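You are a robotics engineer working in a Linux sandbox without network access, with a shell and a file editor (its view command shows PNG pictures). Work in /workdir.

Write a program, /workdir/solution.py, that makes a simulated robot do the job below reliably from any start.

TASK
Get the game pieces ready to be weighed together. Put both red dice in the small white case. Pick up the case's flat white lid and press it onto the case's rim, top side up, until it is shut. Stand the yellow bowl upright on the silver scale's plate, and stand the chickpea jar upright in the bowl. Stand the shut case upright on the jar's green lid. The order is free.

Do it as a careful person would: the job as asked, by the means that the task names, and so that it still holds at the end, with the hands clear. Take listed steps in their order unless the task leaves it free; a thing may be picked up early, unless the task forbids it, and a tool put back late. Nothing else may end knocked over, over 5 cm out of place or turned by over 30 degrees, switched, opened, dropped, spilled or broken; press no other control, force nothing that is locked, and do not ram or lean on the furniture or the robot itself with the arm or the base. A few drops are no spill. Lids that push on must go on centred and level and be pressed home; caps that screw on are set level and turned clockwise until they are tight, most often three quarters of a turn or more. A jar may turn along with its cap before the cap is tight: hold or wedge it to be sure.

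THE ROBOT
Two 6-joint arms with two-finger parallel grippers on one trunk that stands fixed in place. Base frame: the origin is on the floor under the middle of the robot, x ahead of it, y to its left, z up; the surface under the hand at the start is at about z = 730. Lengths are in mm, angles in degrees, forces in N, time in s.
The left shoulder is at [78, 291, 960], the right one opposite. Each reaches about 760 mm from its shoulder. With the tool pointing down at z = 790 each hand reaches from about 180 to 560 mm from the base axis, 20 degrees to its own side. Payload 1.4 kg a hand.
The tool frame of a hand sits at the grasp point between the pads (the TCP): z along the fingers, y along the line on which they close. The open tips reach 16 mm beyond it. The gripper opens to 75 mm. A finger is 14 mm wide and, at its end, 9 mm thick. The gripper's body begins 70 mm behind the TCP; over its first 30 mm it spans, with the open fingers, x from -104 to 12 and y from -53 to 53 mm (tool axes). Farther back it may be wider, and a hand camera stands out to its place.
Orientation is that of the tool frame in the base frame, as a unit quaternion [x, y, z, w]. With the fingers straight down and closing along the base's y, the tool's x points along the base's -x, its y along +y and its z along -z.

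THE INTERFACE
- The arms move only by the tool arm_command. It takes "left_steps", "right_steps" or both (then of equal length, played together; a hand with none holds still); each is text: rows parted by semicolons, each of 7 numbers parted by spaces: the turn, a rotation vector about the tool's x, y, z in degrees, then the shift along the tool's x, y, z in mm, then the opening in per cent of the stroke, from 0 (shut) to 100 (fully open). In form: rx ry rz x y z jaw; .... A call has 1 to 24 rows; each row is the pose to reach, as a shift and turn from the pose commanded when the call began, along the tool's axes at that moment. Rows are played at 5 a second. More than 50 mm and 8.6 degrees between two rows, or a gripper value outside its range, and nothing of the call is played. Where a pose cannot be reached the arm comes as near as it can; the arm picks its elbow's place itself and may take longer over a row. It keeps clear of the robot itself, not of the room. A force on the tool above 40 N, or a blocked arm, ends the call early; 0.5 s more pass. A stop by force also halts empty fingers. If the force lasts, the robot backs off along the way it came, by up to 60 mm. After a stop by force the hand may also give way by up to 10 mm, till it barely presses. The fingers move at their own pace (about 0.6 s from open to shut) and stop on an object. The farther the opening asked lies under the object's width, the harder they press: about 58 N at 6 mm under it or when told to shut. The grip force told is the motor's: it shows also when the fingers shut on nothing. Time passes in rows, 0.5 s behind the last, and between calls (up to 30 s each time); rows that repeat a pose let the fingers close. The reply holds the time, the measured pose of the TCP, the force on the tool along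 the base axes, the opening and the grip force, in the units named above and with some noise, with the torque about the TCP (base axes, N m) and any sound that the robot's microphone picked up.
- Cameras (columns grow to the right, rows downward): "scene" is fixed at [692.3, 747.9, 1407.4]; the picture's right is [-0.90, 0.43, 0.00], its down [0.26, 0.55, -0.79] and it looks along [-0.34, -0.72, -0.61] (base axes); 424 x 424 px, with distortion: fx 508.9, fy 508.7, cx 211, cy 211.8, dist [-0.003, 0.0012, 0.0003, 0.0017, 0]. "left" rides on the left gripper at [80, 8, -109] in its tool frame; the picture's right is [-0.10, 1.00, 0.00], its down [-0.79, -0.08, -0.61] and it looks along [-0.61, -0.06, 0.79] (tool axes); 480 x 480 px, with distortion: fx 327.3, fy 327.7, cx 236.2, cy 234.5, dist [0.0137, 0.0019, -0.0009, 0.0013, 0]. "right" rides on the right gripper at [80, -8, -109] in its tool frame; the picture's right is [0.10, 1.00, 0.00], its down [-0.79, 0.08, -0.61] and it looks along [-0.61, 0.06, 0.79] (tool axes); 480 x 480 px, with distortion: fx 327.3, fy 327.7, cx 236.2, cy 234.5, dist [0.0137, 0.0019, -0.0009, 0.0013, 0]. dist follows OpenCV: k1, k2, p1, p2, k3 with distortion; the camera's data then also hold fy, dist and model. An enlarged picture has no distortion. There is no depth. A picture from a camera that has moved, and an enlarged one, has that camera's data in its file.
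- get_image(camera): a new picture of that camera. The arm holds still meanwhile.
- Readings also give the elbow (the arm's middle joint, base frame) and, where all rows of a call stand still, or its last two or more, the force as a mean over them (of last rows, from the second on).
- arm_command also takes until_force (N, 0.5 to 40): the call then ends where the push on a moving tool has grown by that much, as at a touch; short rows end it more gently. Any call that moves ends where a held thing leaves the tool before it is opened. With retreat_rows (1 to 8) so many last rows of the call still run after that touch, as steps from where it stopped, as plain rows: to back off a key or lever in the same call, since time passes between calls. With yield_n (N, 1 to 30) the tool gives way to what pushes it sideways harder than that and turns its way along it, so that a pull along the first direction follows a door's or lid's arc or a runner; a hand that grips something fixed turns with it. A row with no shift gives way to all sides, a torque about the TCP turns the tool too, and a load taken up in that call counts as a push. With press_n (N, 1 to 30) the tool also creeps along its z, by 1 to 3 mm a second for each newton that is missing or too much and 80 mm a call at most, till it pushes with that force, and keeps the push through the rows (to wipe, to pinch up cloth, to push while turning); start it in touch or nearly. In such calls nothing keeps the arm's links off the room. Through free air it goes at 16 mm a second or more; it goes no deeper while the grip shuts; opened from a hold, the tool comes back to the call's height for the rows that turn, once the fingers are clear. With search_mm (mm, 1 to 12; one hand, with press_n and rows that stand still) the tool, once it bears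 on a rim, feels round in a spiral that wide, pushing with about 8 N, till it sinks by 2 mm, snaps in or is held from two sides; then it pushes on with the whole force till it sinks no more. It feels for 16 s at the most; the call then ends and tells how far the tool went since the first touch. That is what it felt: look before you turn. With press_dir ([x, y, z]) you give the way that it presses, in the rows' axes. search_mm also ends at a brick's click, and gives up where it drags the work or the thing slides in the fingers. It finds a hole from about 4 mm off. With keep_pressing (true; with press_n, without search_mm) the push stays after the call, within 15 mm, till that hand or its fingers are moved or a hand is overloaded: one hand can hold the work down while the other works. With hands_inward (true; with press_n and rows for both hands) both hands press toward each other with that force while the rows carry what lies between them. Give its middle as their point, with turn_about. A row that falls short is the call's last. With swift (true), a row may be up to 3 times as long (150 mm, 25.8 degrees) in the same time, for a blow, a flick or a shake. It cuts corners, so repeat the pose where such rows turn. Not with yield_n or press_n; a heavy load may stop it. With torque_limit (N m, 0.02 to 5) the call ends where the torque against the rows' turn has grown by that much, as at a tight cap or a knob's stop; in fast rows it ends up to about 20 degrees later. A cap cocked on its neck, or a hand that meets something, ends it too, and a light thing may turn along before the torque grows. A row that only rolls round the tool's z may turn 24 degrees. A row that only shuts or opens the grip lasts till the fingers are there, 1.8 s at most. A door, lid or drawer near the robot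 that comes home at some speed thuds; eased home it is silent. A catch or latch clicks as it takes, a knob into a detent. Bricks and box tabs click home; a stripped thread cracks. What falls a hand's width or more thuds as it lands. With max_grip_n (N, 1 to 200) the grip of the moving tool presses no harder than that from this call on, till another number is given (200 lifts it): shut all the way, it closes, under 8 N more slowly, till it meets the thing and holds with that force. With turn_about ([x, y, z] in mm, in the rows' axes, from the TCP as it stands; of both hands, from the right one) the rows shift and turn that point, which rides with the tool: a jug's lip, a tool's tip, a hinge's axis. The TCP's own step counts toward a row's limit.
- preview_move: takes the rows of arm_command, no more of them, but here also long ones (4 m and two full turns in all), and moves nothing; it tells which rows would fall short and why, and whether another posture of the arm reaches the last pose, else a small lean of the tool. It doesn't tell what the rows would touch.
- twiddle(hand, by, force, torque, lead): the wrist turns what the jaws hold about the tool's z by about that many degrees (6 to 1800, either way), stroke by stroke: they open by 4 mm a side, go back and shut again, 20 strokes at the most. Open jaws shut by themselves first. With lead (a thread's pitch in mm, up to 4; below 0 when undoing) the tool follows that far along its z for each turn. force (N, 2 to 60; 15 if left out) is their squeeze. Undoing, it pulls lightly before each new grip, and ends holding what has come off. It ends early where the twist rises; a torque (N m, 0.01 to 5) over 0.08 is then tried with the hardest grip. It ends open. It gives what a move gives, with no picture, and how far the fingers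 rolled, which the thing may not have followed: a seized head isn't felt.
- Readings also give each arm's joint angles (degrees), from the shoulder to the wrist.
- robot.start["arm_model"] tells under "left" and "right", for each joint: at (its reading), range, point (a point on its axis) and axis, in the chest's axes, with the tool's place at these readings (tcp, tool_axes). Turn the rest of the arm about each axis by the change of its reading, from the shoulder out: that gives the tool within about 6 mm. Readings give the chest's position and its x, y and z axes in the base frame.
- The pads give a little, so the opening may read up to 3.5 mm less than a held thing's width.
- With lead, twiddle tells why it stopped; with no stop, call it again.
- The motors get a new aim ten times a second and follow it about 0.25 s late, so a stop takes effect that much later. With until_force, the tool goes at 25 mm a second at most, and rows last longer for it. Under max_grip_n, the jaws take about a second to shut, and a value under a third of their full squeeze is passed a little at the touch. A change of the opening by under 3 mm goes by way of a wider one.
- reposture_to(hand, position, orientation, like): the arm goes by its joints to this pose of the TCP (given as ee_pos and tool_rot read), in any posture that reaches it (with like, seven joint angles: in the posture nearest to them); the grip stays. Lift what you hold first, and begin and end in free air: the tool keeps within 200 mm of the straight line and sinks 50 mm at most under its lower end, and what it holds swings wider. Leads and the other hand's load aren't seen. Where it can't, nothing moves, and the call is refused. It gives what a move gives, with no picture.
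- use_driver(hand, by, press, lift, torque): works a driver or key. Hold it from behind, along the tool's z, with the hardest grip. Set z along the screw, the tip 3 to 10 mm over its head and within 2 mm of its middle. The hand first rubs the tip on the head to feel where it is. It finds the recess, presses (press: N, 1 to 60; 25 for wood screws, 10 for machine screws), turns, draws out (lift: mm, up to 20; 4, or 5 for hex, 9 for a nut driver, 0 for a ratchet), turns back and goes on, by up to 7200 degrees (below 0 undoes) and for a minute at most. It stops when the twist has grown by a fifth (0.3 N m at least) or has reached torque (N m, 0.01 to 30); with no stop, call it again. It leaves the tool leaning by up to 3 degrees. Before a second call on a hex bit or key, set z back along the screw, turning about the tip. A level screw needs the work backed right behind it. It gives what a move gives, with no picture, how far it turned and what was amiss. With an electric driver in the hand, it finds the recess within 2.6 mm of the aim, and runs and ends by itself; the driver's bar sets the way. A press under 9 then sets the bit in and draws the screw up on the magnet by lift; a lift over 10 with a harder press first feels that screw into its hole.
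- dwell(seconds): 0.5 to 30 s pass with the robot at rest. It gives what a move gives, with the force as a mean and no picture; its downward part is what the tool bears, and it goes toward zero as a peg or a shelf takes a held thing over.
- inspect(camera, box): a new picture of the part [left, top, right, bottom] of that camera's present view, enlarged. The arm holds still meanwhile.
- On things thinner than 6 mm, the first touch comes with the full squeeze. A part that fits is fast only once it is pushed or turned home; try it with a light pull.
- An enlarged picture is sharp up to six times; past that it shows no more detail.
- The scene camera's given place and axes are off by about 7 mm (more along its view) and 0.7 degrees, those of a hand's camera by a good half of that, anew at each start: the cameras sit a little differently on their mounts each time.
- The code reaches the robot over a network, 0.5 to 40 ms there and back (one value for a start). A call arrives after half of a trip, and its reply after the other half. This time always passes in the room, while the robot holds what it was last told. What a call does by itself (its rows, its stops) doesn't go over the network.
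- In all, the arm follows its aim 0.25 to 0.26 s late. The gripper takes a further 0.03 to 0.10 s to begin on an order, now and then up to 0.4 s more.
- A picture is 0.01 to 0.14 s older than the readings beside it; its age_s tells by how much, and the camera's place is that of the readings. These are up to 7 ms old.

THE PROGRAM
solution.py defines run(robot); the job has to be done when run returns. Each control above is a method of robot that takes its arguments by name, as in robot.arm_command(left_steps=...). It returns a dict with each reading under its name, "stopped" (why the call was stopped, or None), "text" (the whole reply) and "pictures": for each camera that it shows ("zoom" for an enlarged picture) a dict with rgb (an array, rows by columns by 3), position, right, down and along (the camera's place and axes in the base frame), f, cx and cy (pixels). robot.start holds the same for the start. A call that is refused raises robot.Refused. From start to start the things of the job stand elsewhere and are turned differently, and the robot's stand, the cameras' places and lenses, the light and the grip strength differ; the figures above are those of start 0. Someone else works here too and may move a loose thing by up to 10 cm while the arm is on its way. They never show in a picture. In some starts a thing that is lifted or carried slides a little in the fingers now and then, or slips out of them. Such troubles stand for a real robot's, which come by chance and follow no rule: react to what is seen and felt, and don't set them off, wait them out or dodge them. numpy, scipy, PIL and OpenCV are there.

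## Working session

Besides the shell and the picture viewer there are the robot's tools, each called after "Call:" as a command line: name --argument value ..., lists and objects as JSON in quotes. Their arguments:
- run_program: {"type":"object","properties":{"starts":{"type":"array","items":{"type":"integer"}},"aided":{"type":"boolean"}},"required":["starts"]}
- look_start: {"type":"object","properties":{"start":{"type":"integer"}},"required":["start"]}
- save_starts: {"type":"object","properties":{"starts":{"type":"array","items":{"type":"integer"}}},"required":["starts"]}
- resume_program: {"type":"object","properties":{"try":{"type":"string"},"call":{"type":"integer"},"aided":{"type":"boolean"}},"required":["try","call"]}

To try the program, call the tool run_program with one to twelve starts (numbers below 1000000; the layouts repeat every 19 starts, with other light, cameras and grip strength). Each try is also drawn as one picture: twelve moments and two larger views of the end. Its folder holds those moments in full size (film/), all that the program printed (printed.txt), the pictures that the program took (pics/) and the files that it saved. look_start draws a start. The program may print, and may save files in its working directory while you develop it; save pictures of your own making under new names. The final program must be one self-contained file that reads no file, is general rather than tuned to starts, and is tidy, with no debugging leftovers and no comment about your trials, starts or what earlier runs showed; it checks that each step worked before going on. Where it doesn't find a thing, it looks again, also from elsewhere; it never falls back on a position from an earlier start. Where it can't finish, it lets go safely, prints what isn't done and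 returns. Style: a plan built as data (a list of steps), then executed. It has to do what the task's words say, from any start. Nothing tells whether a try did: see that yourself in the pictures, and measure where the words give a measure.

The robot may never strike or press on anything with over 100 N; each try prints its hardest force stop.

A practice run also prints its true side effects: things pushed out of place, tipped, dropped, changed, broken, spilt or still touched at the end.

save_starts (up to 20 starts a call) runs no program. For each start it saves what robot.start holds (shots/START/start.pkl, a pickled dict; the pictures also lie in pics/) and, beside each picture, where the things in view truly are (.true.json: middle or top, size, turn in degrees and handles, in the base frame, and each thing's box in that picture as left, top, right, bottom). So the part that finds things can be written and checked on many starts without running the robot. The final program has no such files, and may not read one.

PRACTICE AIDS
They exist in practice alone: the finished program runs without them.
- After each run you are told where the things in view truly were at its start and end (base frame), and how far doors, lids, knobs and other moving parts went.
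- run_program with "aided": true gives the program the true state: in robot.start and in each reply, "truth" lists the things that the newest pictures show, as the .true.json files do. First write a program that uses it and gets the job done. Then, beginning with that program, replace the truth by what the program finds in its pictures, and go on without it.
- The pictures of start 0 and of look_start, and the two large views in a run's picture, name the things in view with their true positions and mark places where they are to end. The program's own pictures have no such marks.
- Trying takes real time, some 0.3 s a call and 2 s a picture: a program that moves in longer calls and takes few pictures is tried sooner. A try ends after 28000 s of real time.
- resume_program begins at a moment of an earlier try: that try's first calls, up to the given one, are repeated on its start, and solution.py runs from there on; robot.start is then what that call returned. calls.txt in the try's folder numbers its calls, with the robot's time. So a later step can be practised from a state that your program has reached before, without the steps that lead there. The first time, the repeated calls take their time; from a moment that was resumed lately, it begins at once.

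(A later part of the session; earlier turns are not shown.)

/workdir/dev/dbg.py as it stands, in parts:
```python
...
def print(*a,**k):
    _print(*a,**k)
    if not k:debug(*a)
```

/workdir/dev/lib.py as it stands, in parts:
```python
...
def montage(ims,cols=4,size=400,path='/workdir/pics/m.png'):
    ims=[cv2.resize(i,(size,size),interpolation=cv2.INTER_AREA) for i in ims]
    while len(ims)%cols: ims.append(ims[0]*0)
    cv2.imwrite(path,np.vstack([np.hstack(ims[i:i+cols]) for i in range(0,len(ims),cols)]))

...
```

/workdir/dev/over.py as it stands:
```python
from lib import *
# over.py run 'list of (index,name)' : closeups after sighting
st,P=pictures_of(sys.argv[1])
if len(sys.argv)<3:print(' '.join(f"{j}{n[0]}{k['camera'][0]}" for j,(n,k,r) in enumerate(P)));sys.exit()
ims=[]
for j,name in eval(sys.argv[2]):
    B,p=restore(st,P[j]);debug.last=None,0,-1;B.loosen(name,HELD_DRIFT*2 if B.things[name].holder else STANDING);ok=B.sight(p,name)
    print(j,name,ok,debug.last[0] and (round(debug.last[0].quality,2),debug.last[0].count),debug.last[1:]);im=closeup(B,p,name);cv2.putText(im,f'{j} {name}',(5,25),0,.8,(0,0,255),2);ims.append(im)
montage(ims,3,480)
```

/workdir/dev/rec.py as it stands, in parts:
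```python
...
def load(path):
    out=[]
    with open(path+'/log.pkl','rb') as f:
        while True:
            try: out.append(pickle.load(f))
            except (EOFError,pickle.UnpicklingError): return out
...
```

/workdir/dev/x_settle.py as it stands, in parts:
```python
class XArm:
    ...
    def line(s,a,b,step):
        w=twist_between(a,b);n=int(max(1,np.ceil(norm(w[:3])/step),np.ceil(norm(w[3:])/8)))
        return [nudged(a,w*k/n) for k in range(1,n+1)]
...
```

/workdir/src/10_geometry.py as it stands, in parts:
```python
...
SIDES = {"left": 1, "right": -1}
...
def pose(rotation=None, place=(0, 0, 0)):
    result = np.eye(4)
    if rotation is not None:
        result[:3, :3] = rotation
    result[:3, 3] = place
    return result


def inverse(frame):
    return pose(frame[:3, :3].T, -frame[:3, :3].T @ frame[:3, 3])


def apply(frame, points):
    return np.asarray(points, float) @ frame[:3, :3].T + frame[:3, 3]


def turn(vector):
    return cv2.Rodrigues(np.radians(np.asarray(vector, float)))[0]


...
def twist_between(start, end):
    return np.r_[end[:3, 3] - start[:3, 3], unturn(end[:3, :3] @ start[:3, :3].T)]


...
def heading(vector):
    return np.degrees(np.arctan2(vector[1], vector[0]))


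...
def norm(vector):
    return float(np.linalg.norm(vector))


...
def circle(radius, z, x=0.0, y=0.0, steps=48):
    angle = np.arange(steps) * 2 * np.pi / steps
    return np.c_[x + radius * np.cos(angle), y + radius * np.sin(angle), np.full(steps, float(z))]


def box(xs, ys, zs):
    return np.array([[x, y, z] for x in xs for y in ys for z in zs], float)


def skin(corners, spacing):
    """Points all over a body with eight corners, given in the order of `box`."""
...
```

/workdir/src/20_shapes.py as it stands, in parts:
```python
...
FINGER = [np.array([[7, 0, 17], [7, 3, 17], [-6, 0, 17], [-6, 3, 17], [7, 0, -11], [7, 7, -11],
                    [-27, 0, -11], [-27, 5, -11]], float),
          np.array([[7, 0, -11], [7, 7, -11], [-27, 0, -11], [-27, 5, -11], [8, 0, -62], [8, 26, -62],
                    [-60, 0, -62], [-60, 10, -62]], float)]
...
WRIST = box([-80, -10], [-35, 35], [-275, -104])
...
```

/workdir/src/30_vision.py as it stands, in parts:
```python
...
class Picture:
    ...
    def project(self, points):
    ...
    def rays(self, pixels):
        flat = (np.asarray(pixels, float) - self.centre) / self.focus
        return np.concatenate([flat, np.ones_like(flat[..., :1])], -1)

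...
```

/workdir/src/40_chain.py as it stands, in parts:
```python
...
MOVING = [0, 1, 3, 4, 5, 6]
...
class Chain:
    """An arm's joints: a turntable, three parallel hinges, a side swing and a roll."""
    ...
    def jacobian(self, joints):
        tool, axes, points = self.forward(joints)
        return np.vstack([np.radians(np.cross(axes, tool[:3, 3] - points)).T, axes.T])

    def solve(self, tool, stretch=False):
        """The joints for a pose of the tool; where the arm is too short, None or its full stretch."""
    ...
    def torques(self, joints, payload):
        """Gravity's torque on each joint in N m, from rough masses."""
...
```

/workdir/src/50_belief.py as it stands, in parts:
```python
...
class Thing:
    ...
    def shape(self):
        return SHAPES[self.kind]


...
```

View /workdir/pics/m.png

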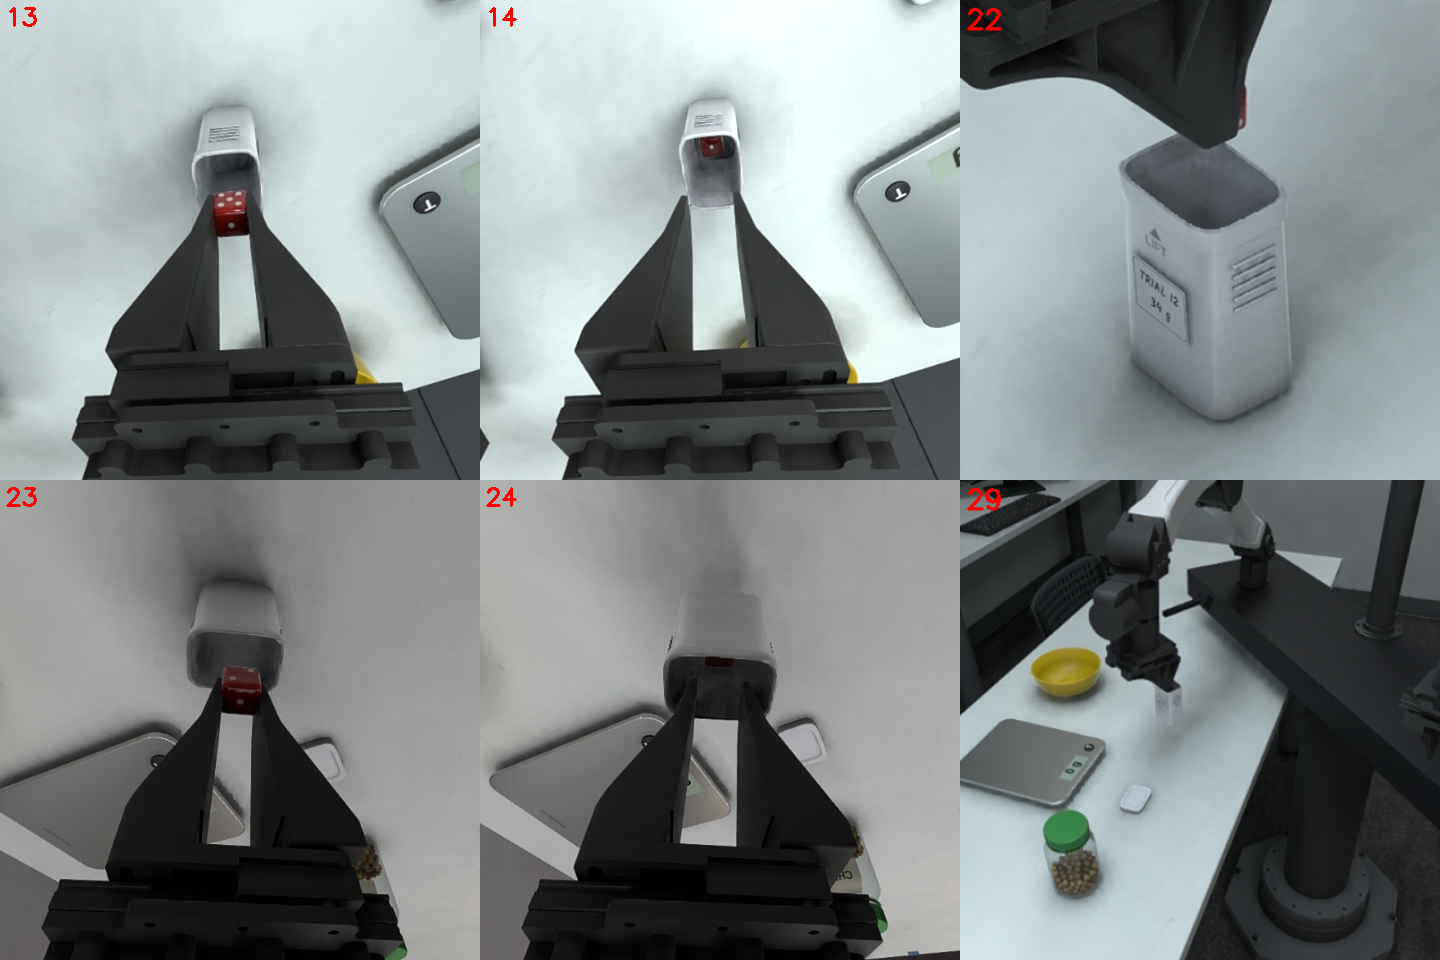

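```bash
cd /workdir/dev; cat > t_body.py <<'E'
from lib import *
D=[]
for s in (0,1,2): D+=pickle.load(open(f'/workdir/runs/012_start{s}/body.pkl','rb'))
bad=np.array(['body' in d[2]['text'] for d in D]);ims=[]
def scat(x,y,t,x0,y0,k=1.0):
    im=np.full((480,480,3),255,np.uint8)
    for g in range(-500,1300,50):
        cv2.line(im,(int((g-x0)*k),0),(int((g-x0)*k),479),(220,220,220));cv2.putText(im,str(g),(int((g-x0)*k),475),0,.35,(0,0,0))
        cv2.line(im,(0,int(479-(g-y0)*k)),(479,int(479-(g-y0)*k)),(220,220,220));cv2.putText(im,str(g),(0,int(479-(g-y0)*k)),0,.35,(0,0,0))
    for a,b,c in zip(x,y,bad):cv2.circle(im,(int((a-x0)*k),int(479-(b-y0)*k)),2,(0,0,255) if c else (0,160,0),-1)
    cv2.putText(im,t,(200,20),0,.7,(0,0,0),2);ims.append(im)
for n,p in [('tcp',[0,0,0]),('cam',[80,0,-110]),('palm',[-100,0,-85]),('w',[-50,0,-170])]:
    q=np.array([apply(d[0],p) for d in D]);scat(q[:,0],q[:,2],n,-50,730)
q=np.array([apply(d[0],[80,0,-110]) for d in D]);scat(q[:,0],q[:,1],'cam xy',-50,-300,.7)
q=np.array([d[0][:3,3] for d in D]);scat(q[:,0],q[:,1],'tcp xy',-50,-300,.7)
montage(ims,3,480)
E
python3 t_body.py
```

```text
(no output)
```

View /workdir/pics/m.png

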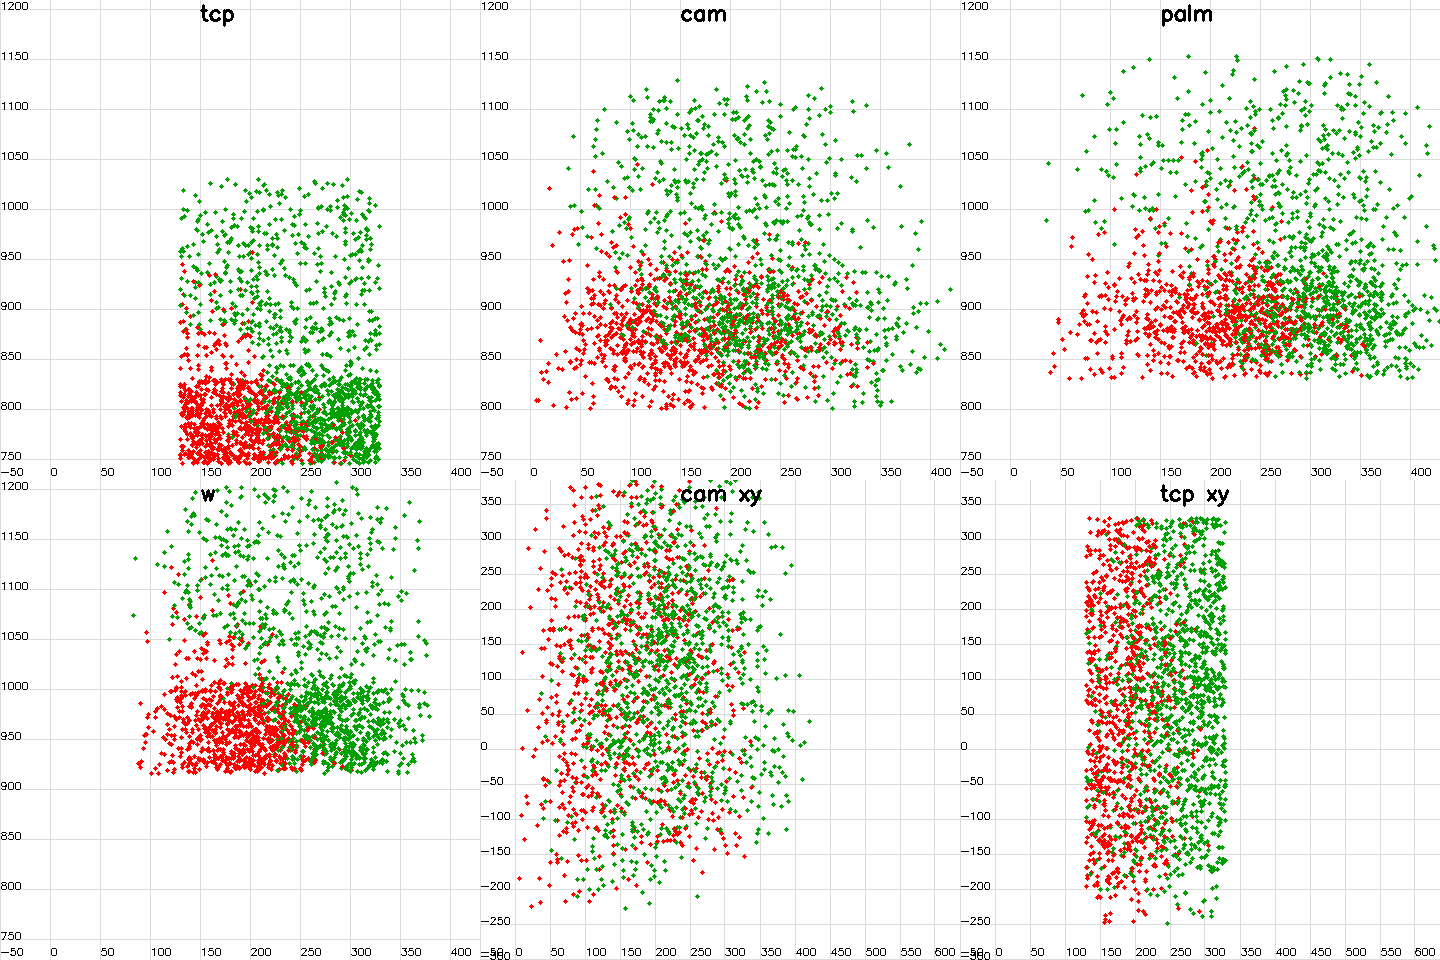

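```bash
cd /workdir/dev; cat > t_body.py <<'E'
from lib import *
from scipy.optimize import minimize,differential_evolution
D=[]
for s in (0,1,2): D+=pickle.load(open(f'/workdir/runs/012_start{s}/body.pkl','rb'))
bad=np.array(['body' in d[2]['text'] for d in D]);F=np.array([d[0] for d in D])
def pts(x0,x1,y,z0,z1,n=7):
    return np.array([[x,s*y,z] for x in (x0,x1) for s in (-1,1) for z in np.linspace(z0,z1,n)])
def gaps(p):
    X,Z0,Z1=p[:3];P=np.vstack([pts(*p[3:8]),pts(*p[8:13])])
    Q=np.einsum('nij,kj->nki',F[:,:3,:3],P)+F[:,None,:3,3]
    return np.maximum(Q[...,0]-X,np.maximum(Z0-Q[...,2],Q[...,2]-Z1)).min(1)
def loss(p):
    g=gaps(p)*np.where(bad,1,-1)/3;return np.where(g>3,3.05+np.log(np.maximum(g,3)-2),np.logaddexp(0,g)).sum()
best=None
for k in range(4):
    p0=np.array([140,840,900,-104,13,56,-104,-63,-80,-10,35,-275,-104.])+np.random.randn(13)*10*(k>0);p0[5]=[56,100,80,100][k]
    r=minimize(loss,p0,method='Powell',options=dict(maxfev=6000));g=gaps(r.x);print(r.fun,r.x.round(),((g<0)!=bad).sum(),g[bad].max(),g[~bad].min(),flush=True)
E
timeout 500 python3 t_body.py
```

```text
425.83197772391554 [ 180.  627.  940.  -79.   -2.   45. -221.  -62.  -80.  -57.   35. -275.  -80.] 139 73.1171505178041 -21.432254420540033
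299.1146617267972 [ 162.  636.  915.  -80.    7.   64.  -55.  -36.  -77.   67.   22. -259. -161.] 95 68.84066765308341 -22.684583143222255
425.96269958794016 [ 180.  607.  938.  -78.   -2.   44. -219.  -60.  -78.  -18.   35. -272. -113.] 140 72.87357854733307 -21.224861556186795
```

```bash
cd /workdir/dev; cat > t_beam.py <<'E'
from lib import *
ims=[]
X0,X1,Y,Z0,Z1=eval(sys.argv[1])
for s in (6,0,3,7,11,8):
    st=pickle.load(open(f'/workdir/shots/{s}/start.pkl','rb'));P=Picture('scene',st['pictures']['scene']);im=cv2.resize(P.rgb[:,:,::-1],None,fx=2,fy=2);im=(255*(im/255.)**.6).astype(np.uint8)
    c=box([X0,X1],[-Y,Y],[Z0,Z1]);u=(P.project(apply(inverse(P.given),c))*2).astype(int)
    for i in range(8):
        for b in (1,2,4):
            if not i&b:cv2.line(im,tuple(map(int,u[i])),tuple(map(int,u[i|b])),(0,0,255),1)
    ims.append(im)
montage(ims,3,520)
E
python3 t_beam.py '(-100,160,400,850,893)'
```

```text
(no output)
```

View /workdir/pics/m.png

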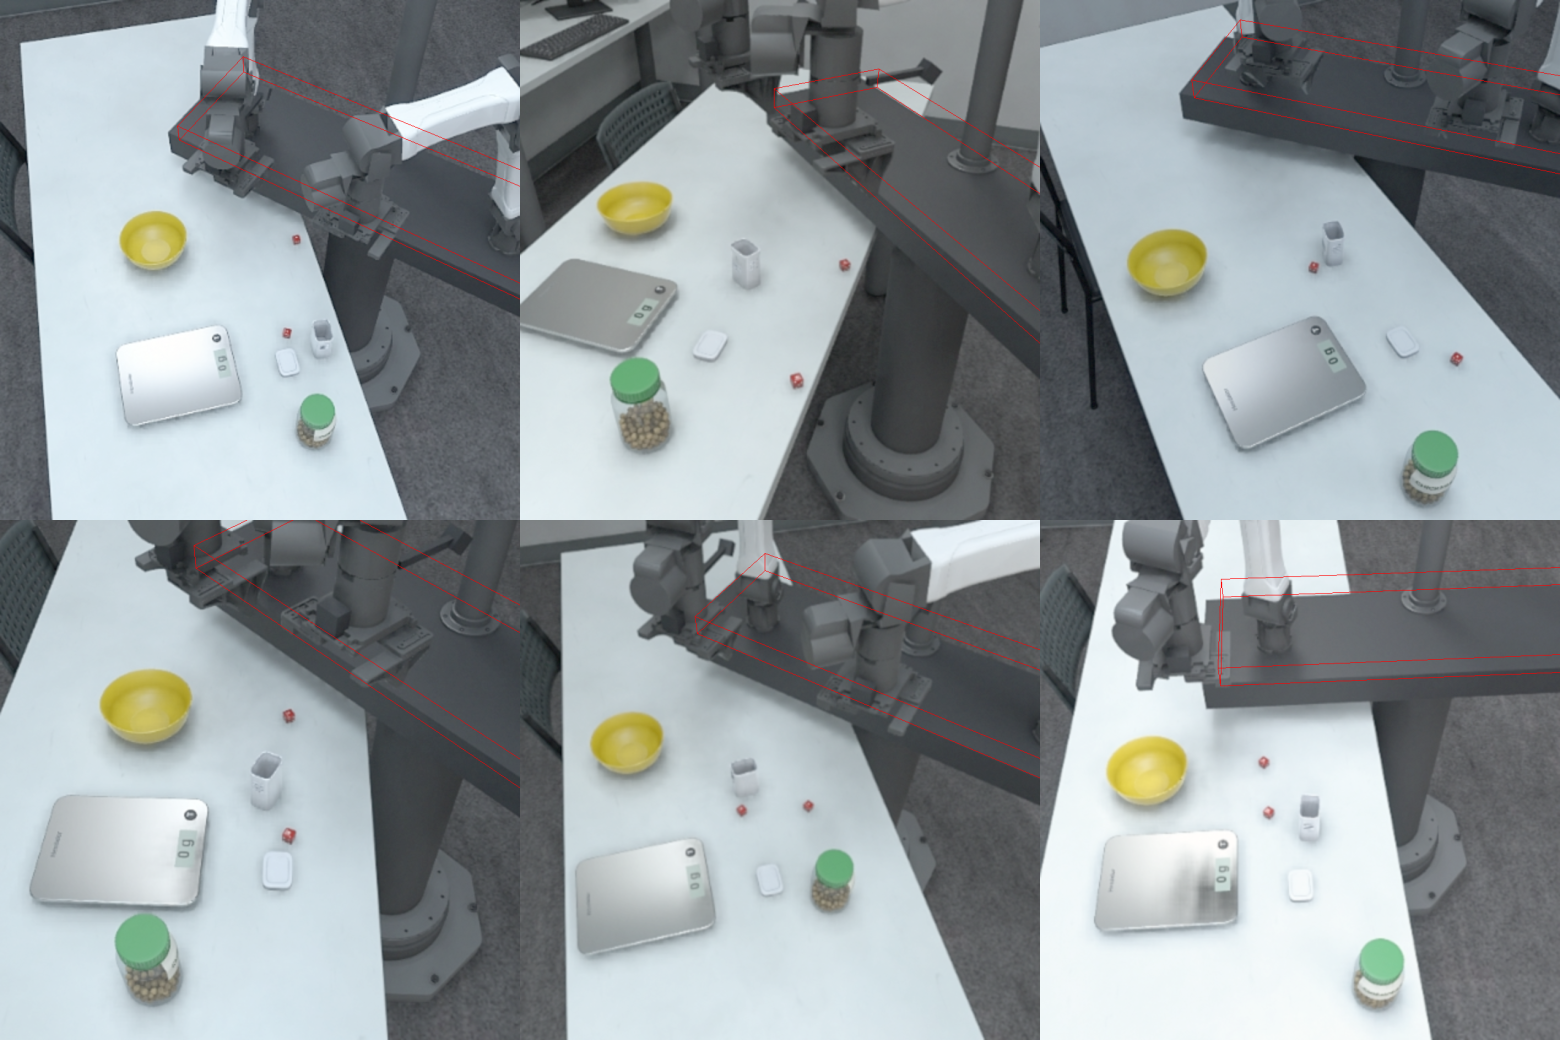

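```bash
cd /workdir/dev; python3 - <<'E'
from lib import *
def tri(obs):
    A=np.zeros((3,3));b=np.zeros(3)
    for s,u in obs:
        st=pickle.load(open(f'/workdir/shots/{s}/start.pkl','rb'));P=Picture('scene',st['pictures']['scene']);r=P.given[:3,:3]@P.rays(np.array(u)*424/520);r/=norm(r);M=np.eye(3)-np.outer(r,r);A+=M;b+=M@P.given[:3,3]
    return np.linalg.solve(A,b)
print(tri([(6,(168,132)),(3,(141,94)),(8,(165,166))]),tri([(6,(171,152)),(3,(144,116)),(8,(165,188))]))
E
cat > t_body.py <<'E'
from lib import *
from scipy.optimize import minimize
D=[]
for s in (0,1,2): D+=pickle.load(open(f'/workdir/runs/012_start{s}/body.pkl','rb'))
bad=np.array(['body' in d[2]['text'] for d in D]);F=np.array([d[0] for d in D])
# carve: points of the tool frame that lie inside the beam in some pose that is free cannot belong to the hand
X,Z0,Z1=eval(sys.argv[1])
g=np.stack(np.meshgrid(np.arange(-160,161,5),np.arange(-130,131,5),np.arange(-300,21,5),indexing='ij'),-1).astype('f4');G=g.reshape(-1,3)
free=np.zeros(len(G),int)
for f in F[~bad]:
    x=G@f[0,:3].astype('f4')+f[0,3];z=G@f[2,:3].astype('f4')+f[2,3];free+=(x<X)&(z>Z0)&(z<Z1)
K=G[free==0];n=[]
for f in F[bad]:
    x=K@f[0,:3].astype('f4')+f[0,3];z=K@f[2,:3].astype('f4')+f[2,3];n.append(((x<X)&(z>Z0)&(z<Z1)).sum())
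print((np.array(n)==0).sum(),len(n))
free=free.reshape(g.shape[:3]);ims=[]
for z in (0,-30,-60,-75,-90,-105,-120,-150,-180,-210,-240,-270):
    im=cv2.resize(np.clip(free[:,:,(z+300)//5]*40,0,255).astype(np.uint8),None,fx=6,fy=6,interpolation=0);im=cv2.cvtColor(im,cv2.COLOR_GRAY2BGR)
    for v in range(-150,151,50):
        cv2.line(im,(0,int((v+162.5)*1.2)),(400,int((v+162.5)*1.2)),(255,128,0));cv2.line(im,(int((v+132.5)*1.2),0),(int((v+132.5)*1.2),400),(255,128,0));cv2.putText(im,str(v),(0,int((v+162.5)*1.2)),0,.4,(0,0,255))
    cv2.putText(im,str(z),(150,20),0,.7,(0,0,255),2);ims.append(im)
montage(ims,4,360)
E
python3 t_body.py '(170,815,870)'
```

```text
[ 160.   -429.08  854.43] [ 154.32 -434.51  790.67]
37 884
```

View /workdir/pics/m.png

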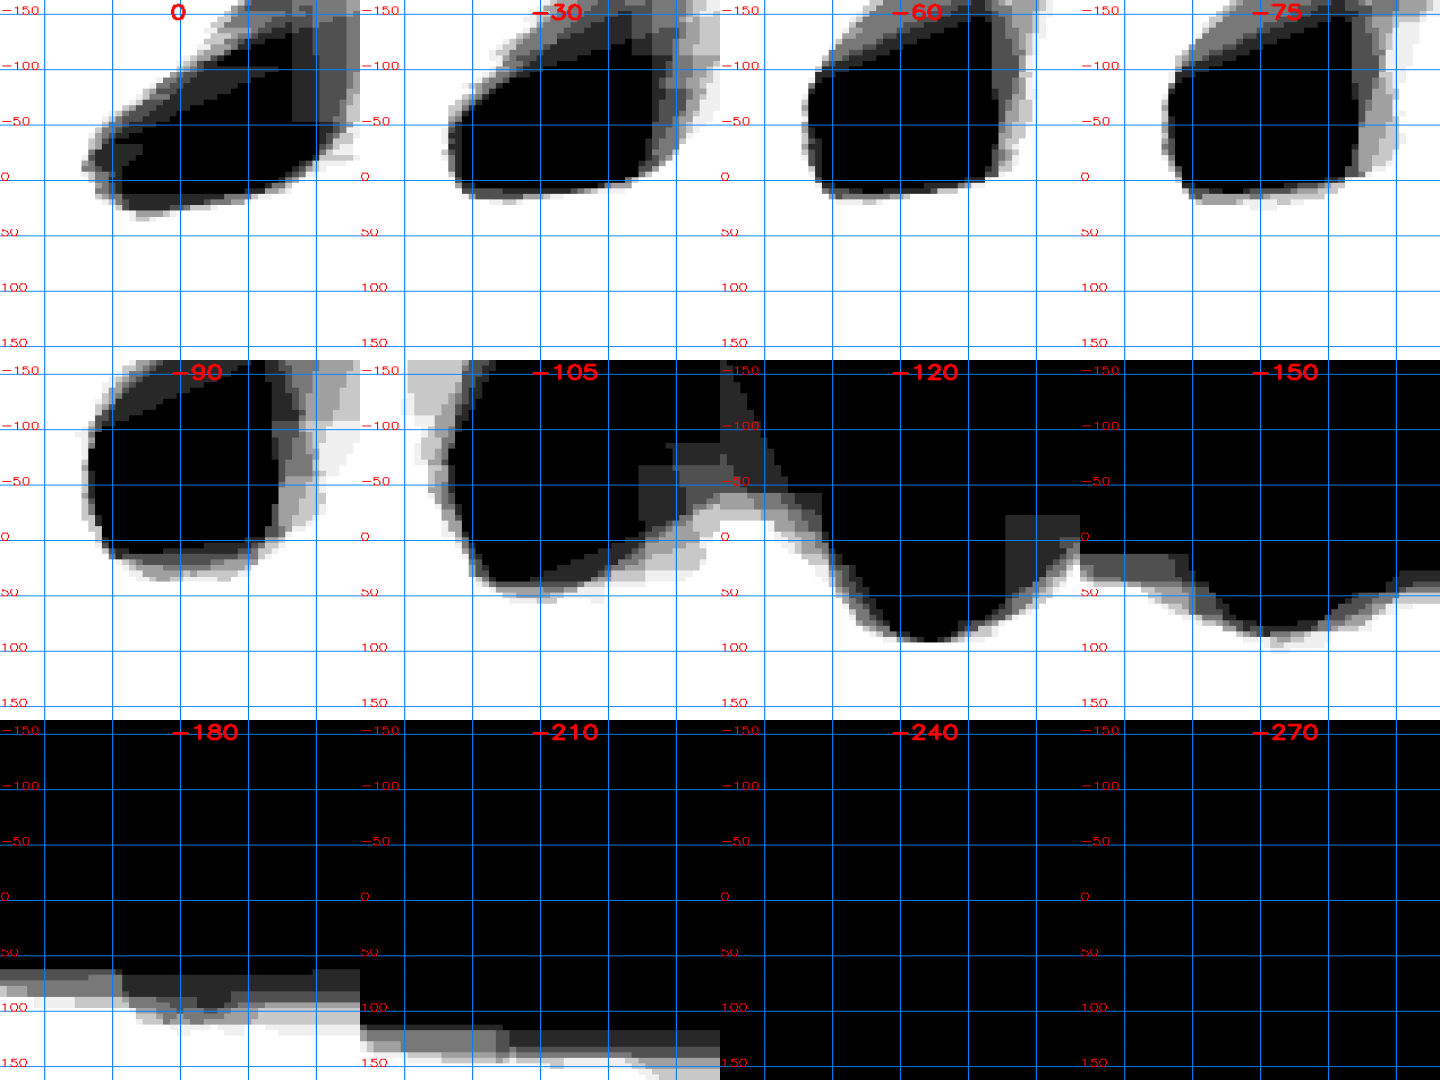

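```bash
cd /workdir/dev; cat > t_body.py <<'E'
from lib import *
from scipy.optimize import minimize
D=[]
for s in (0,1,2): D+=pickle.load(open(f'/workdir/runs/012_start{s}/body.pkl','rb'))
bad=np.array(['body' in d[2]['text'] for d in D]);F=np.array([d[0] for d in D])
fing=np.vstack([skin(FINGER[0],19),skin(FINGER[1],30)])+[0,22.5,0];fing=np.vstack([fing,fing*[1,-1,1]])
def gaps(p,split=False):
    X,Z1=p[:2];parts=[fing,skin(box([p[2],p[3]],[-p[4],p[4]],[p[5],p[6]]),25),skin(box([55,p[7]],[8-p[8],8+p[8]],[p[9],p[10]]),30),skin(WRIST,40),np.linspace([0,8,p[11]],[80,8,p[12]],6)];out=[]
    for P in parts:
        x=F[:,0,:3]@P.T+F[:,0,3:];z=F[:,2,:3]@P.T+F[:,2,3:];a=x-X;b=np.maximum(780-z,z-Z1)
        out.append(np.where((a>0)&(b>0),np.hypot(a,b),np.maximum(a,b)).min(1))
    return np.array(out) if split else np.min(out,0)
def loss(p):
    g=(gaps(p)-p[-1])*np.where(bad,1,-1)/2;return np.where(g>3,3.05+np.log(np.maximum(g,3)-2),np.logaddexp(0,g)).sum()+((p-p0)**2).sum()/200
p0=np.array([160,855,-104,12,53,-100,-70,98,16,-130,-100,-120,-110,10.])
g=gaps(p0);print([((g<m)!=bad).sum() for m in range(0,30,3)])
r=minimize(loss,p0,method='Powell',options=dict(maxfev=2500));g=gaps(r.x)-r.x[-1];print(r.fun,r.x.round(),((g<0)!=bad).sum(),np.sort(g[bad])[-25:],np.sort(g[~bad])[:25],flush=True)
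S=gaps(r.x,True)
for i in np.argsort(np.where(bad,-g,g))[:14]:print(bad[i],S[:,i].round(),F[i][:3,3].round(),round(heading(F[i][:3,1])-90),D[i][1].round())
E
timeout 550 python3 t_body.py
```

```text
[np.int64(210), np.int64(189), np.int64(168), np.int64(161), np.int64(165), np.int64(176), np.int64(189), np.int64(214), np.int64(237), np.int64(263)]
252.60809599985376 [ 160.  854.  -88.    6.   53. -107.  -36.   85.    8. -130. -112. -120. -112.   12.] 71 [ 9.41 10.33 12.36 13.53 13.61 15.06 15.68 15.7  16.13 18.12 19.98 23.99 25.31 25.93 31.85 33.72 38.09 40.06 41.33 44.97 50.27 52.2  53.33 60.29 80.11] [-10.22  -6.3   -5.85  -4.82  -4.61  -4.1   -4.01  -3.58  -3.07  -3.05  -2.9   -2.7   -2.43  -2.33  -2.14  -1.48  -1.2   -0.8   -0.71  -0.62  -0.49  -0.26  -0.23  -0.13
  -0.13]
True [ 92. 132. 157. 198. 160.] [202. 284. 957.] -19 [  1. -50. 140.  61.  81. -15.]
True [ 72. 123. 167. 192. 169.] [132. 289. 944.] 2 [ 11. -58. 142.  77.  94.  12.]
True [ 65. 116. 160. 185. 162.] [135. 226. 937.] -55 [ 43. -50. 143.  68.  86. -11.]
True [ 64. 117. 193. 185. 193.] [165. 256. 935.] 44 [  5. -31. 137.  74.  90.  49.]
True [ 62. 115. 180. 184. 182.] [159. 247. 934.] -113 [ 35. -37. 139.  76.  80. -77.]
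True [ 57. 110. 186. 178. 186.] [144. 283. 928.] -3 [  8. -33. 140.  73.  90.   6.]
True [ 53.  94. 120. 161. 123.] [190. 192. 919.] -17 [ 48. -42. 147.  49. 105.  27.]
True [ 52.  99. 125. 165. 127.] [149. 273. 924.] -33 [  3. -65. 149.  69.  75. -27.]
True [ 50.  82. 107. 148. 110.] [202. 267. 907.] -18 [ 11. -52. 152.  50.  86.  -6.]
True [ 46.  98. 159. 168. 160.] [165. 291. 917.] -45 [  9. -39. 143.  67.  84. -35.]
True [ 44.  97. 173. 165. 173.] [133. 283. 915.] -82 [ 37. -41. 146.  75.  90. -45.]
True [ 38.  68. 110. 135. 112.] [198. 226. 887.] -5 [ 30. -34. 149.  47.  98.  24.]
True [ 37.  90. 151. 159. 152.] [161. 223. 909.] -8 [ 35. -33. 143.  61.  94.  26.]
True [49. 36. 39. 57. 52.] [269. 322. 753.] 67 [  6.  11. 157.   2. 119.  70.]
```

```bash
cd /workdir/dev; cat > t_stiff.py <<'E'
from lib import *
for run in sys.argv[1:]:
  L=load('/workdir/runs/'+run);st=L[0][2]
  for side in SIDES:
    C=Chain(st,side);rd=lambda r:pose(Rotation.from_quat(r[side+'_tool_rot']).as_matrix(),r[side+'_ee_pos']);aim=rd(st);A=[];T=[];G=[]
    for n,k,r,_ in L[1:]:
        if n!='arm_command' or side+'_steps' not in k:continue
        rows=k[side+'_steps'].split(';');v=np.array(rows[-1].split(),float);aim=aim@pose(turn(v[:3]),v[3:6])
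        if 'out of reach' in r['text'] or r['stopped']:break
        q=np.array(r[side+'_joint angles'])[MOVING];J=C.jacobian(q);dq=np.linalg.solve(J,twist_between(rd(r),aim))
        w=np.r_[np.array(r[side+'_ft_force'])/1000*180/np.pi,r[side+'_torque']]
        if len(rows)<8:A.append(dq);T.append(J.T@w);G.append(C.torques(q,0))
    A,T,G=map(np.array,(A,T,G));print(run,side,len(A))
    if len(A)>15:
      for j in range(6):
        M=np.c_[np.radians(A[:,j]),np.ones(len(A)),G[:,j]];c=np.linalg.lstsq(M,T[:,j],rcond=1e-6)[0];print('  ',j,c,'res',np.std(M@c-T[:,j]).round(3),'sd',T[:,j].std().round(2),'dq',A[:,j].mean().round(2),A[:,j].std().round(2))
E
python3 t_stiff.py 011_start0 011_start2 009_start0 010_start0 2>&1 | head -70
```

```text
011_start0 left 67
   0 [-33.94   0.03   0.  ] res 0.334 sd 0.35 dq -0.01 0.18
   1 [-35.82  -0.04   0.  ] res 0.585 sd 0.85 dq -0.05 0.98
   2 [-19.37  -0.05   0.03] res 0.885 sd 0.91 dq -0.02 0.56
   3 [-4.57  0.13 -0.07] res 0.682 sd 0.68 dq -0.38 0.89
   4 [-1.3  -0.   -0.14] res 0.116 sd 0.12 dq 0.05 0.19
   5 [-3.11  0.   -3.46] res 0.053 sd 0.05 dq -0.01 0.22
011_start0 right 5
011_start2 left 1
011_start2 right 50
   0 [-36.2   -0.05   0.  ] res 0.21 sd 0.22 dq -0.06 0.13
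   1 [-37.79   0.13  -0.01] res 0.563 sd 0.68 dq 0.22 0.57
   2 [-59.16  -1.75   0.38] res 0.646 sd 0.78 dq -0.1 0.41
   3 [-6.71  0.56  2.79] res 0.532 sd 0.55 dq -0.03 0.4
   4 [-3.45 -0.01 -1.24] res 0.092 sd 0.09 dq -0.11 0.2
   5 [  1.78   0.02 114.49] res 0.043 sd 0.04 dq 0.01 0.19
009_start0 left 113
   0 [-48.47   0.04   0.  ] res 0.296 sd 0.31 dq 0.0 0.11
   1 [-74.61  -1.28   0.09] res 1.109 sd 2.11 dq 0.47 1.39
   2 [-47.39  -1.25   0.27] res 0.979 sd 1.42 dq 0.42 1.22
   3 [-2.72  0.3  -0.09] res 0.807 sd 0.81 dq -0.73 1.9
   4 [-7.94  0.03  1.33] res 0.098 sd 0.11 dq 0.1 0.26
   5 [-9.05 -0.02 92.35] res 0.095 sd 0.1 dq -0.04 0.18
009_start0 right 67
   0 [-17.11  -0.02   0.  ] res 0.284 sd 0.29 dq -0.01 0.15
   1 [-39.55  -0.15   0.  ] res 0.777 sd 0.93 dq 0.04 0.73
   2 [-57.67  -0.91   0.2 ] res 0.98 sd 1.07 dq 0.14 0.42
   3 [-17.85  -0.03  -0.02] res 0.795 sd 0.8 dq -0.14 0.29
   4 [-6.57  0.02 -0.34] res 0.114 sd 0.12 dq 0.07 0.43
   5 [-6.77 -0.03 15.92] res 0.09 sd 0.1 dq -0.04 0.22
010_start0 left 91
   0 [-13.3   -0.07   0.  ] res 0.286 sd 0.29 dq 0.05 0.1
   1 [-96.85  -0.72   0.06] res 1.253 sd 3.18 dq 1.02 1.73
   2 [-35.66  -8.63   1.68] res 1.277 sd 1.91 dq 0.94 2.27
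   3 [-6.84  0.05 -4.94] res 1.04 sd 1.11 dq -1.27 2.74
   4 [-7.9   0.01 -3.39] res 0.09 sd 0.13 dq -0.18 0.59
   5 [-11.03   0.03 593.69] res 0.124 sd 0.13 dq -0.04 0.18
010_start0 right 0
```

```bash
cd /workdir/dev; python3 over.py 011_start2 "[(9,'die 1'),(17,'die 2'),(19,'die 2'),(20,'die 2'),(24,'case'),(23,'case')]"
```

```text
9 die 1 0.6904761904761905 (np.float64(0.69), 29) (np.float64(1.0), np.float64(8.625301779494249))
17 die 2 0.0 (np.float64(0.48), 21) (np.float64(1.0), -1)
19 die 2 0.6 (np.float64(0.6), 30) (np.float64(1.0), np.float64(5.393346365735828))
20 die 2 0.8888888888888888 (np.float64(0.89), 80) (np.float64(1.0), np.float64(1.3825055595333804))
24 case 0.0 (np.float64(0.47), 55) (np.float64(0.7708333333333334), -1)
23 case 0.6836734693877551 (np.float64(0.68), 67) (np.float64(0.576271186440678), np.float64(4.227050835137727))
```

View /workdir/pics/m.png

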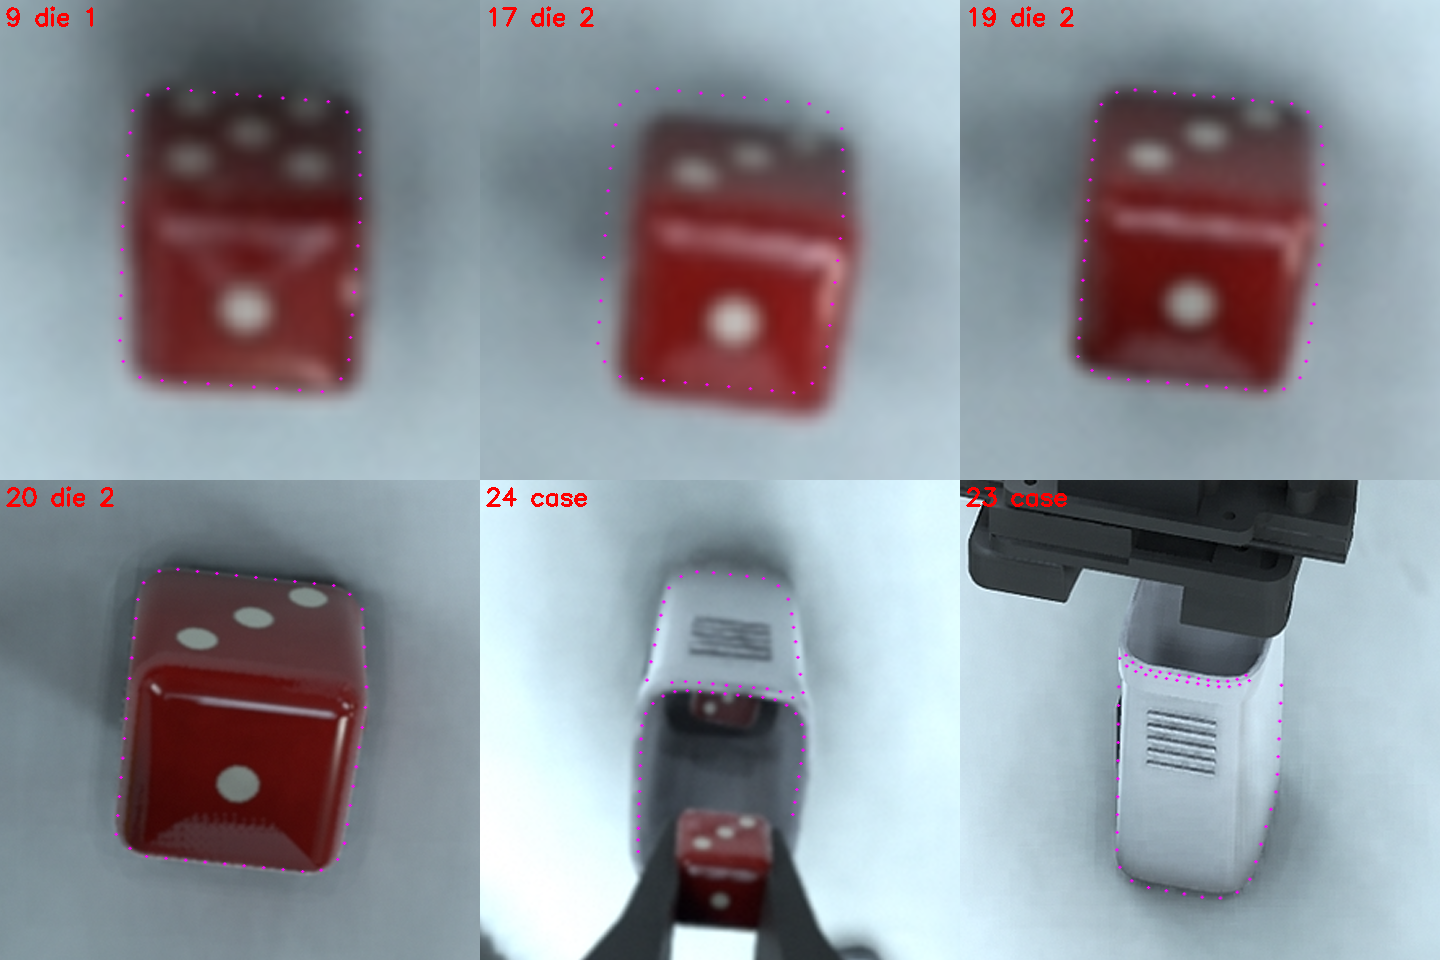

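```bash
cd /workdir/dev; cat > t_stiff.py <<'E'
from lib import *
for run in sys.argv[1:]:
  L=load('/workdir/runs/'+run);st=L[0][2]
  for side in SIDES:
    C=Chain(st,side);rd=lambda r:pose(Rotation.from_quat(r[side+'_tool_rot']).as_matrix(),r[side+'_ee_pos']);aim=rd(st);A=[];T=[];DQ=[]
    for i,(n,k,r,_) in enumerate(L[1:]):
        if n!='arm_command' or side+'_steps' not in k:continue
        rows=k[side+'_steps'].split(';');v=np.array(rows[-1].split(),float);aim=aim@pose(turn(v[:3]),v[3:6])
        if 'out of reach' in r['text'] or r['stopped']:break
        q=np.array(r[side+'_joint angles'])[MOVING];J=C.jacobian(q);dq=np.linalg.solve(J,twist_between(rd(r),aim))
        M=-np.linalg.inv(J.T)*np.radians(dq);M[:3]*=1000*np.pi/180
        w=np.r_[r[side+'_ft_force'],r[side+'_torque']]
        if len(rows)<8:A.append(M);T.append(w);DQ.append(dq)
    if len(A)>15:
      A,T=np.array(A),np.array(T);W=np.array([1,1,1,8,8,8]);M=(np.concatenate([A,np.tile(np.eye(6),(len(A),1,1))],2)*W[:,None]).reshape(-1,12);c=np.linalg.lstsq(M,(T*W).ravel(),rcond=1e-9)[0]
      print(run,side,len(A),c[:6],c[6:],'res',((M@c).reshape(-1,6)/W-T).std(0),'sd',T.std(0))
      if run[:3]=='010':
        for a,t,dq in zip(A,T,DQ):
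            if t[2]>5:print(t,a@[80,80,80,10,10,10],dq)
E
python3 t_stiff.py 011_start0 011_start2 009_start0 010_start0 008_start0 2>&1 | head -50
```

```text
011_start0 left 67 [ 7.02 11.94  2.73 -3.02  2.18  1.73] [-0.16 -0.09  0.39  0.06  0.07  0.01] res [2.91 2.18 1.44 0.1  0.16 0.03] sd [3.37 2.5  1.73 0.03 0.06 0.03]
011_start2 right 50 [20.47  9.33  6.6   2.41  3.92  3.47] [-0.16 -0.41  0.61 -0.04  0.04  0.01] res [1.52 1.46 1.5  0.08 0.08 0.02] sd [1.67 1.6  1.72 0.03 0.04 0.03]
009_start0 left 113 [17.91  8.34  1.49  3.32  7.27 -0.73] [-0.96  0.51  1.86  0.    0.02 -0.01] res [3.06 2.3  4.05 0.16 0.19 0.04] sd [3.36 2.46 4.58 0.06 0.11 0.03]
009_start0 right 67 [-0.63  3.63  4.35 -7.45  5.64  4.09] [-0.09 -0.04  0.3  -0.01  0.01  0.  ] res [2.77 1.66 1.52 0.05 0.1  0.03] sd [2.96 1.71 1.58 0.05 0.03 0.03]
010_start0 left 91 [-36.99  16.8   -5.72  13.58  -1.1    7.38] [ 0.6  -0.14  2.86 -0.03  0.05  0.01] res [3.53 3.22 5.2  0.23 0.24 0.06] sd [3.42 2.98 7.16 0.1  0.06 0.03]
[ 1.5  -2.4   6.2  -0.01  0.08  0.01] [-2.53  2.99  4.37 -0.77 -0.58 -0.11] [ 0.07  1.66  0.57 -0.87 -0.24  0.08]
[ 2.6  -2.1   6.   -0.09  0.03  0.02] [ 12.08 -13.56   7.65   3.17   2.93   0.6 ] [-0.09  1.14  1.62 -1.86 -1.01 -0.23]
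[ 2.3  -0.4   7.   -0.12 -0.02  0.01] [ 12.81 -13.61   8.46   3.19   3.1    0.59] [ 0.04  1.36  1.77 -2.04 -0.94 -0.11]
[ 2.4  -3.3   7.4  -0.08 -0.03  0.01] [ 15.   -16.04   9.99   3.76   3.66   0.68] [ 0.04  1.61  2.08 -2.48 -1.   -0.14]
[ 3.3  -2.6   8.7  -0.07  0.05 -0.06] [ 17.79 -19.12  11.61   4.48   4.37   0.81] [ 0.04  1.82  2.44 -2.92 -1.07 -0.15]
[ 1.9  -1.3   9.1  -0.05  0.01  0.02] [ 12.21 -13.12  11.59   3.06   3.04   0.54] [ 0.01  2.36  2.22 -2.88 -1.05 -0.02]
[ 0.5  -0.4  10.2  -0.12  0.06  0.01] [ 8.84 -9.55 11.97  2.19  2.23  0.38] [-0.01  2.83  2.14 -3.   -1.07  0.04]
[-2.8   3.5  10.   -0.15  0.04 -0.01] [ 10.65 -11.66  13.46   2.67   2.71   0.45] [-0.05  3.1   2.42 -3.4  -1.07  0.08]
[-1.6   2.1  13.1  -0.23  0.05 -0.05] [ 10.24 -11.13  14.44   2.53   2.63   0.45] [-0.02  3.45  2.55 -3.68 -1.08  0.03]
[ 2.2  -1.   13.1  -0.17  0.09 -0.04] [ 10.11 -11.15  15.58   2.52   2.63   0.42] [-0.07  3.8   2.71 -4.   -1.09  0.12]
[-2.1   2.6  13.9  -0.25  0.04 -0.03] [ 17.13 -18.61  18.     4.25   4.35   0.74] [-0.04  3.87  3.34 -4.62 -1.08  0.07]
[-1.6   1.7  15.3  -0.25  0.05  0.  ] [ 20.05 -22.01  19.7    5.03   5.1    0.85] [-0.11  4.09  3.71 -5.09 -1.08  0.16]
[ 0.2  -0.9  17.4  -0.33  0.08 -0.03] [ 24.52 -26.89  21.71   6.15   6.21   1.06] [-0.12  4.28  4.19 -5.63 -1.08  0.07]
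[-3.    3.3  17.1  -0.24  0.11 -0.06] [ 29.97 -32.54  23.75   7.47   7.55   1.28] [-0.09  4.4   4.71 -6.15 -1.08  0.09]
[-0.5   0.1  18.3  -0.27  0.2  -0.08] [ 35.65 -39.    26.04   8.97   8.97   1.55] [-0.13  4.52  5.29 -6.73 -1.08 -0.01]
[-3.3   3.1  19.2  -0.29  0.1   0.01] [ 50.67 -54.89  29.95  12.67  12.62   2.2 ] [-0.11  4.31  6.42 -7.64 -1.06 -0.04]
[ 0.7  -1.9  21.1  -0.29  0.17  0.01] [ 59.47 -64.22  32.66  14.84  14.77   2.58] [-0.07  4.32  7.19 -8.36 -1.05 -0.07]
[ 1.   -1.3  21.9  -0.26  0.17  0.  ] [ 60.99 -65.87  33.98  15.24  15.18   2.71] [-0.05  4.54  7.5  -8.86 -1.15 -0.18]
[ 1.1  -1.5  23.1  -0.25  0.23  0.01] [ 52.69 -57.13  33.39  13.21  13.23   2.39] [-0.08  5.15  7.15 -8.85 -1.24 -0.23]
[-2.8   2.4  22.9  -0.22  0.18  0.  ] [ 53.39 -58.24  34.63  13.45  13.41   2.44] [-0.1   5.46  7.34 -9.17 -1.32 -0.32]
[-3.8   2.8  24.6  -0.25  0.21  0.02] [ 59.81 -65.22  36.97  15.08  14.99   2.74] [-0.11  5.55  7.94 -9.8  -1.39 -0.38]
[-3.2   2.9  25.7  -0.22  0.23  0.04] [ 62.91 -68.38  38.49  15.83  15.76   2.87] [ -0.07   5.75   8.31 -10.25  -1.46  -0.31]
008_start0 right 29 [22.34 15.3  -5.11 24.56  1.06  8.36] [-0.2  -0.09  1.51  0.03  0.01 -0.  ] res [1.69 2.05 2.99 0.17 0.16 0.03] sd [1.74 1.96 4.25 0.05 0.06 0.03]
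```

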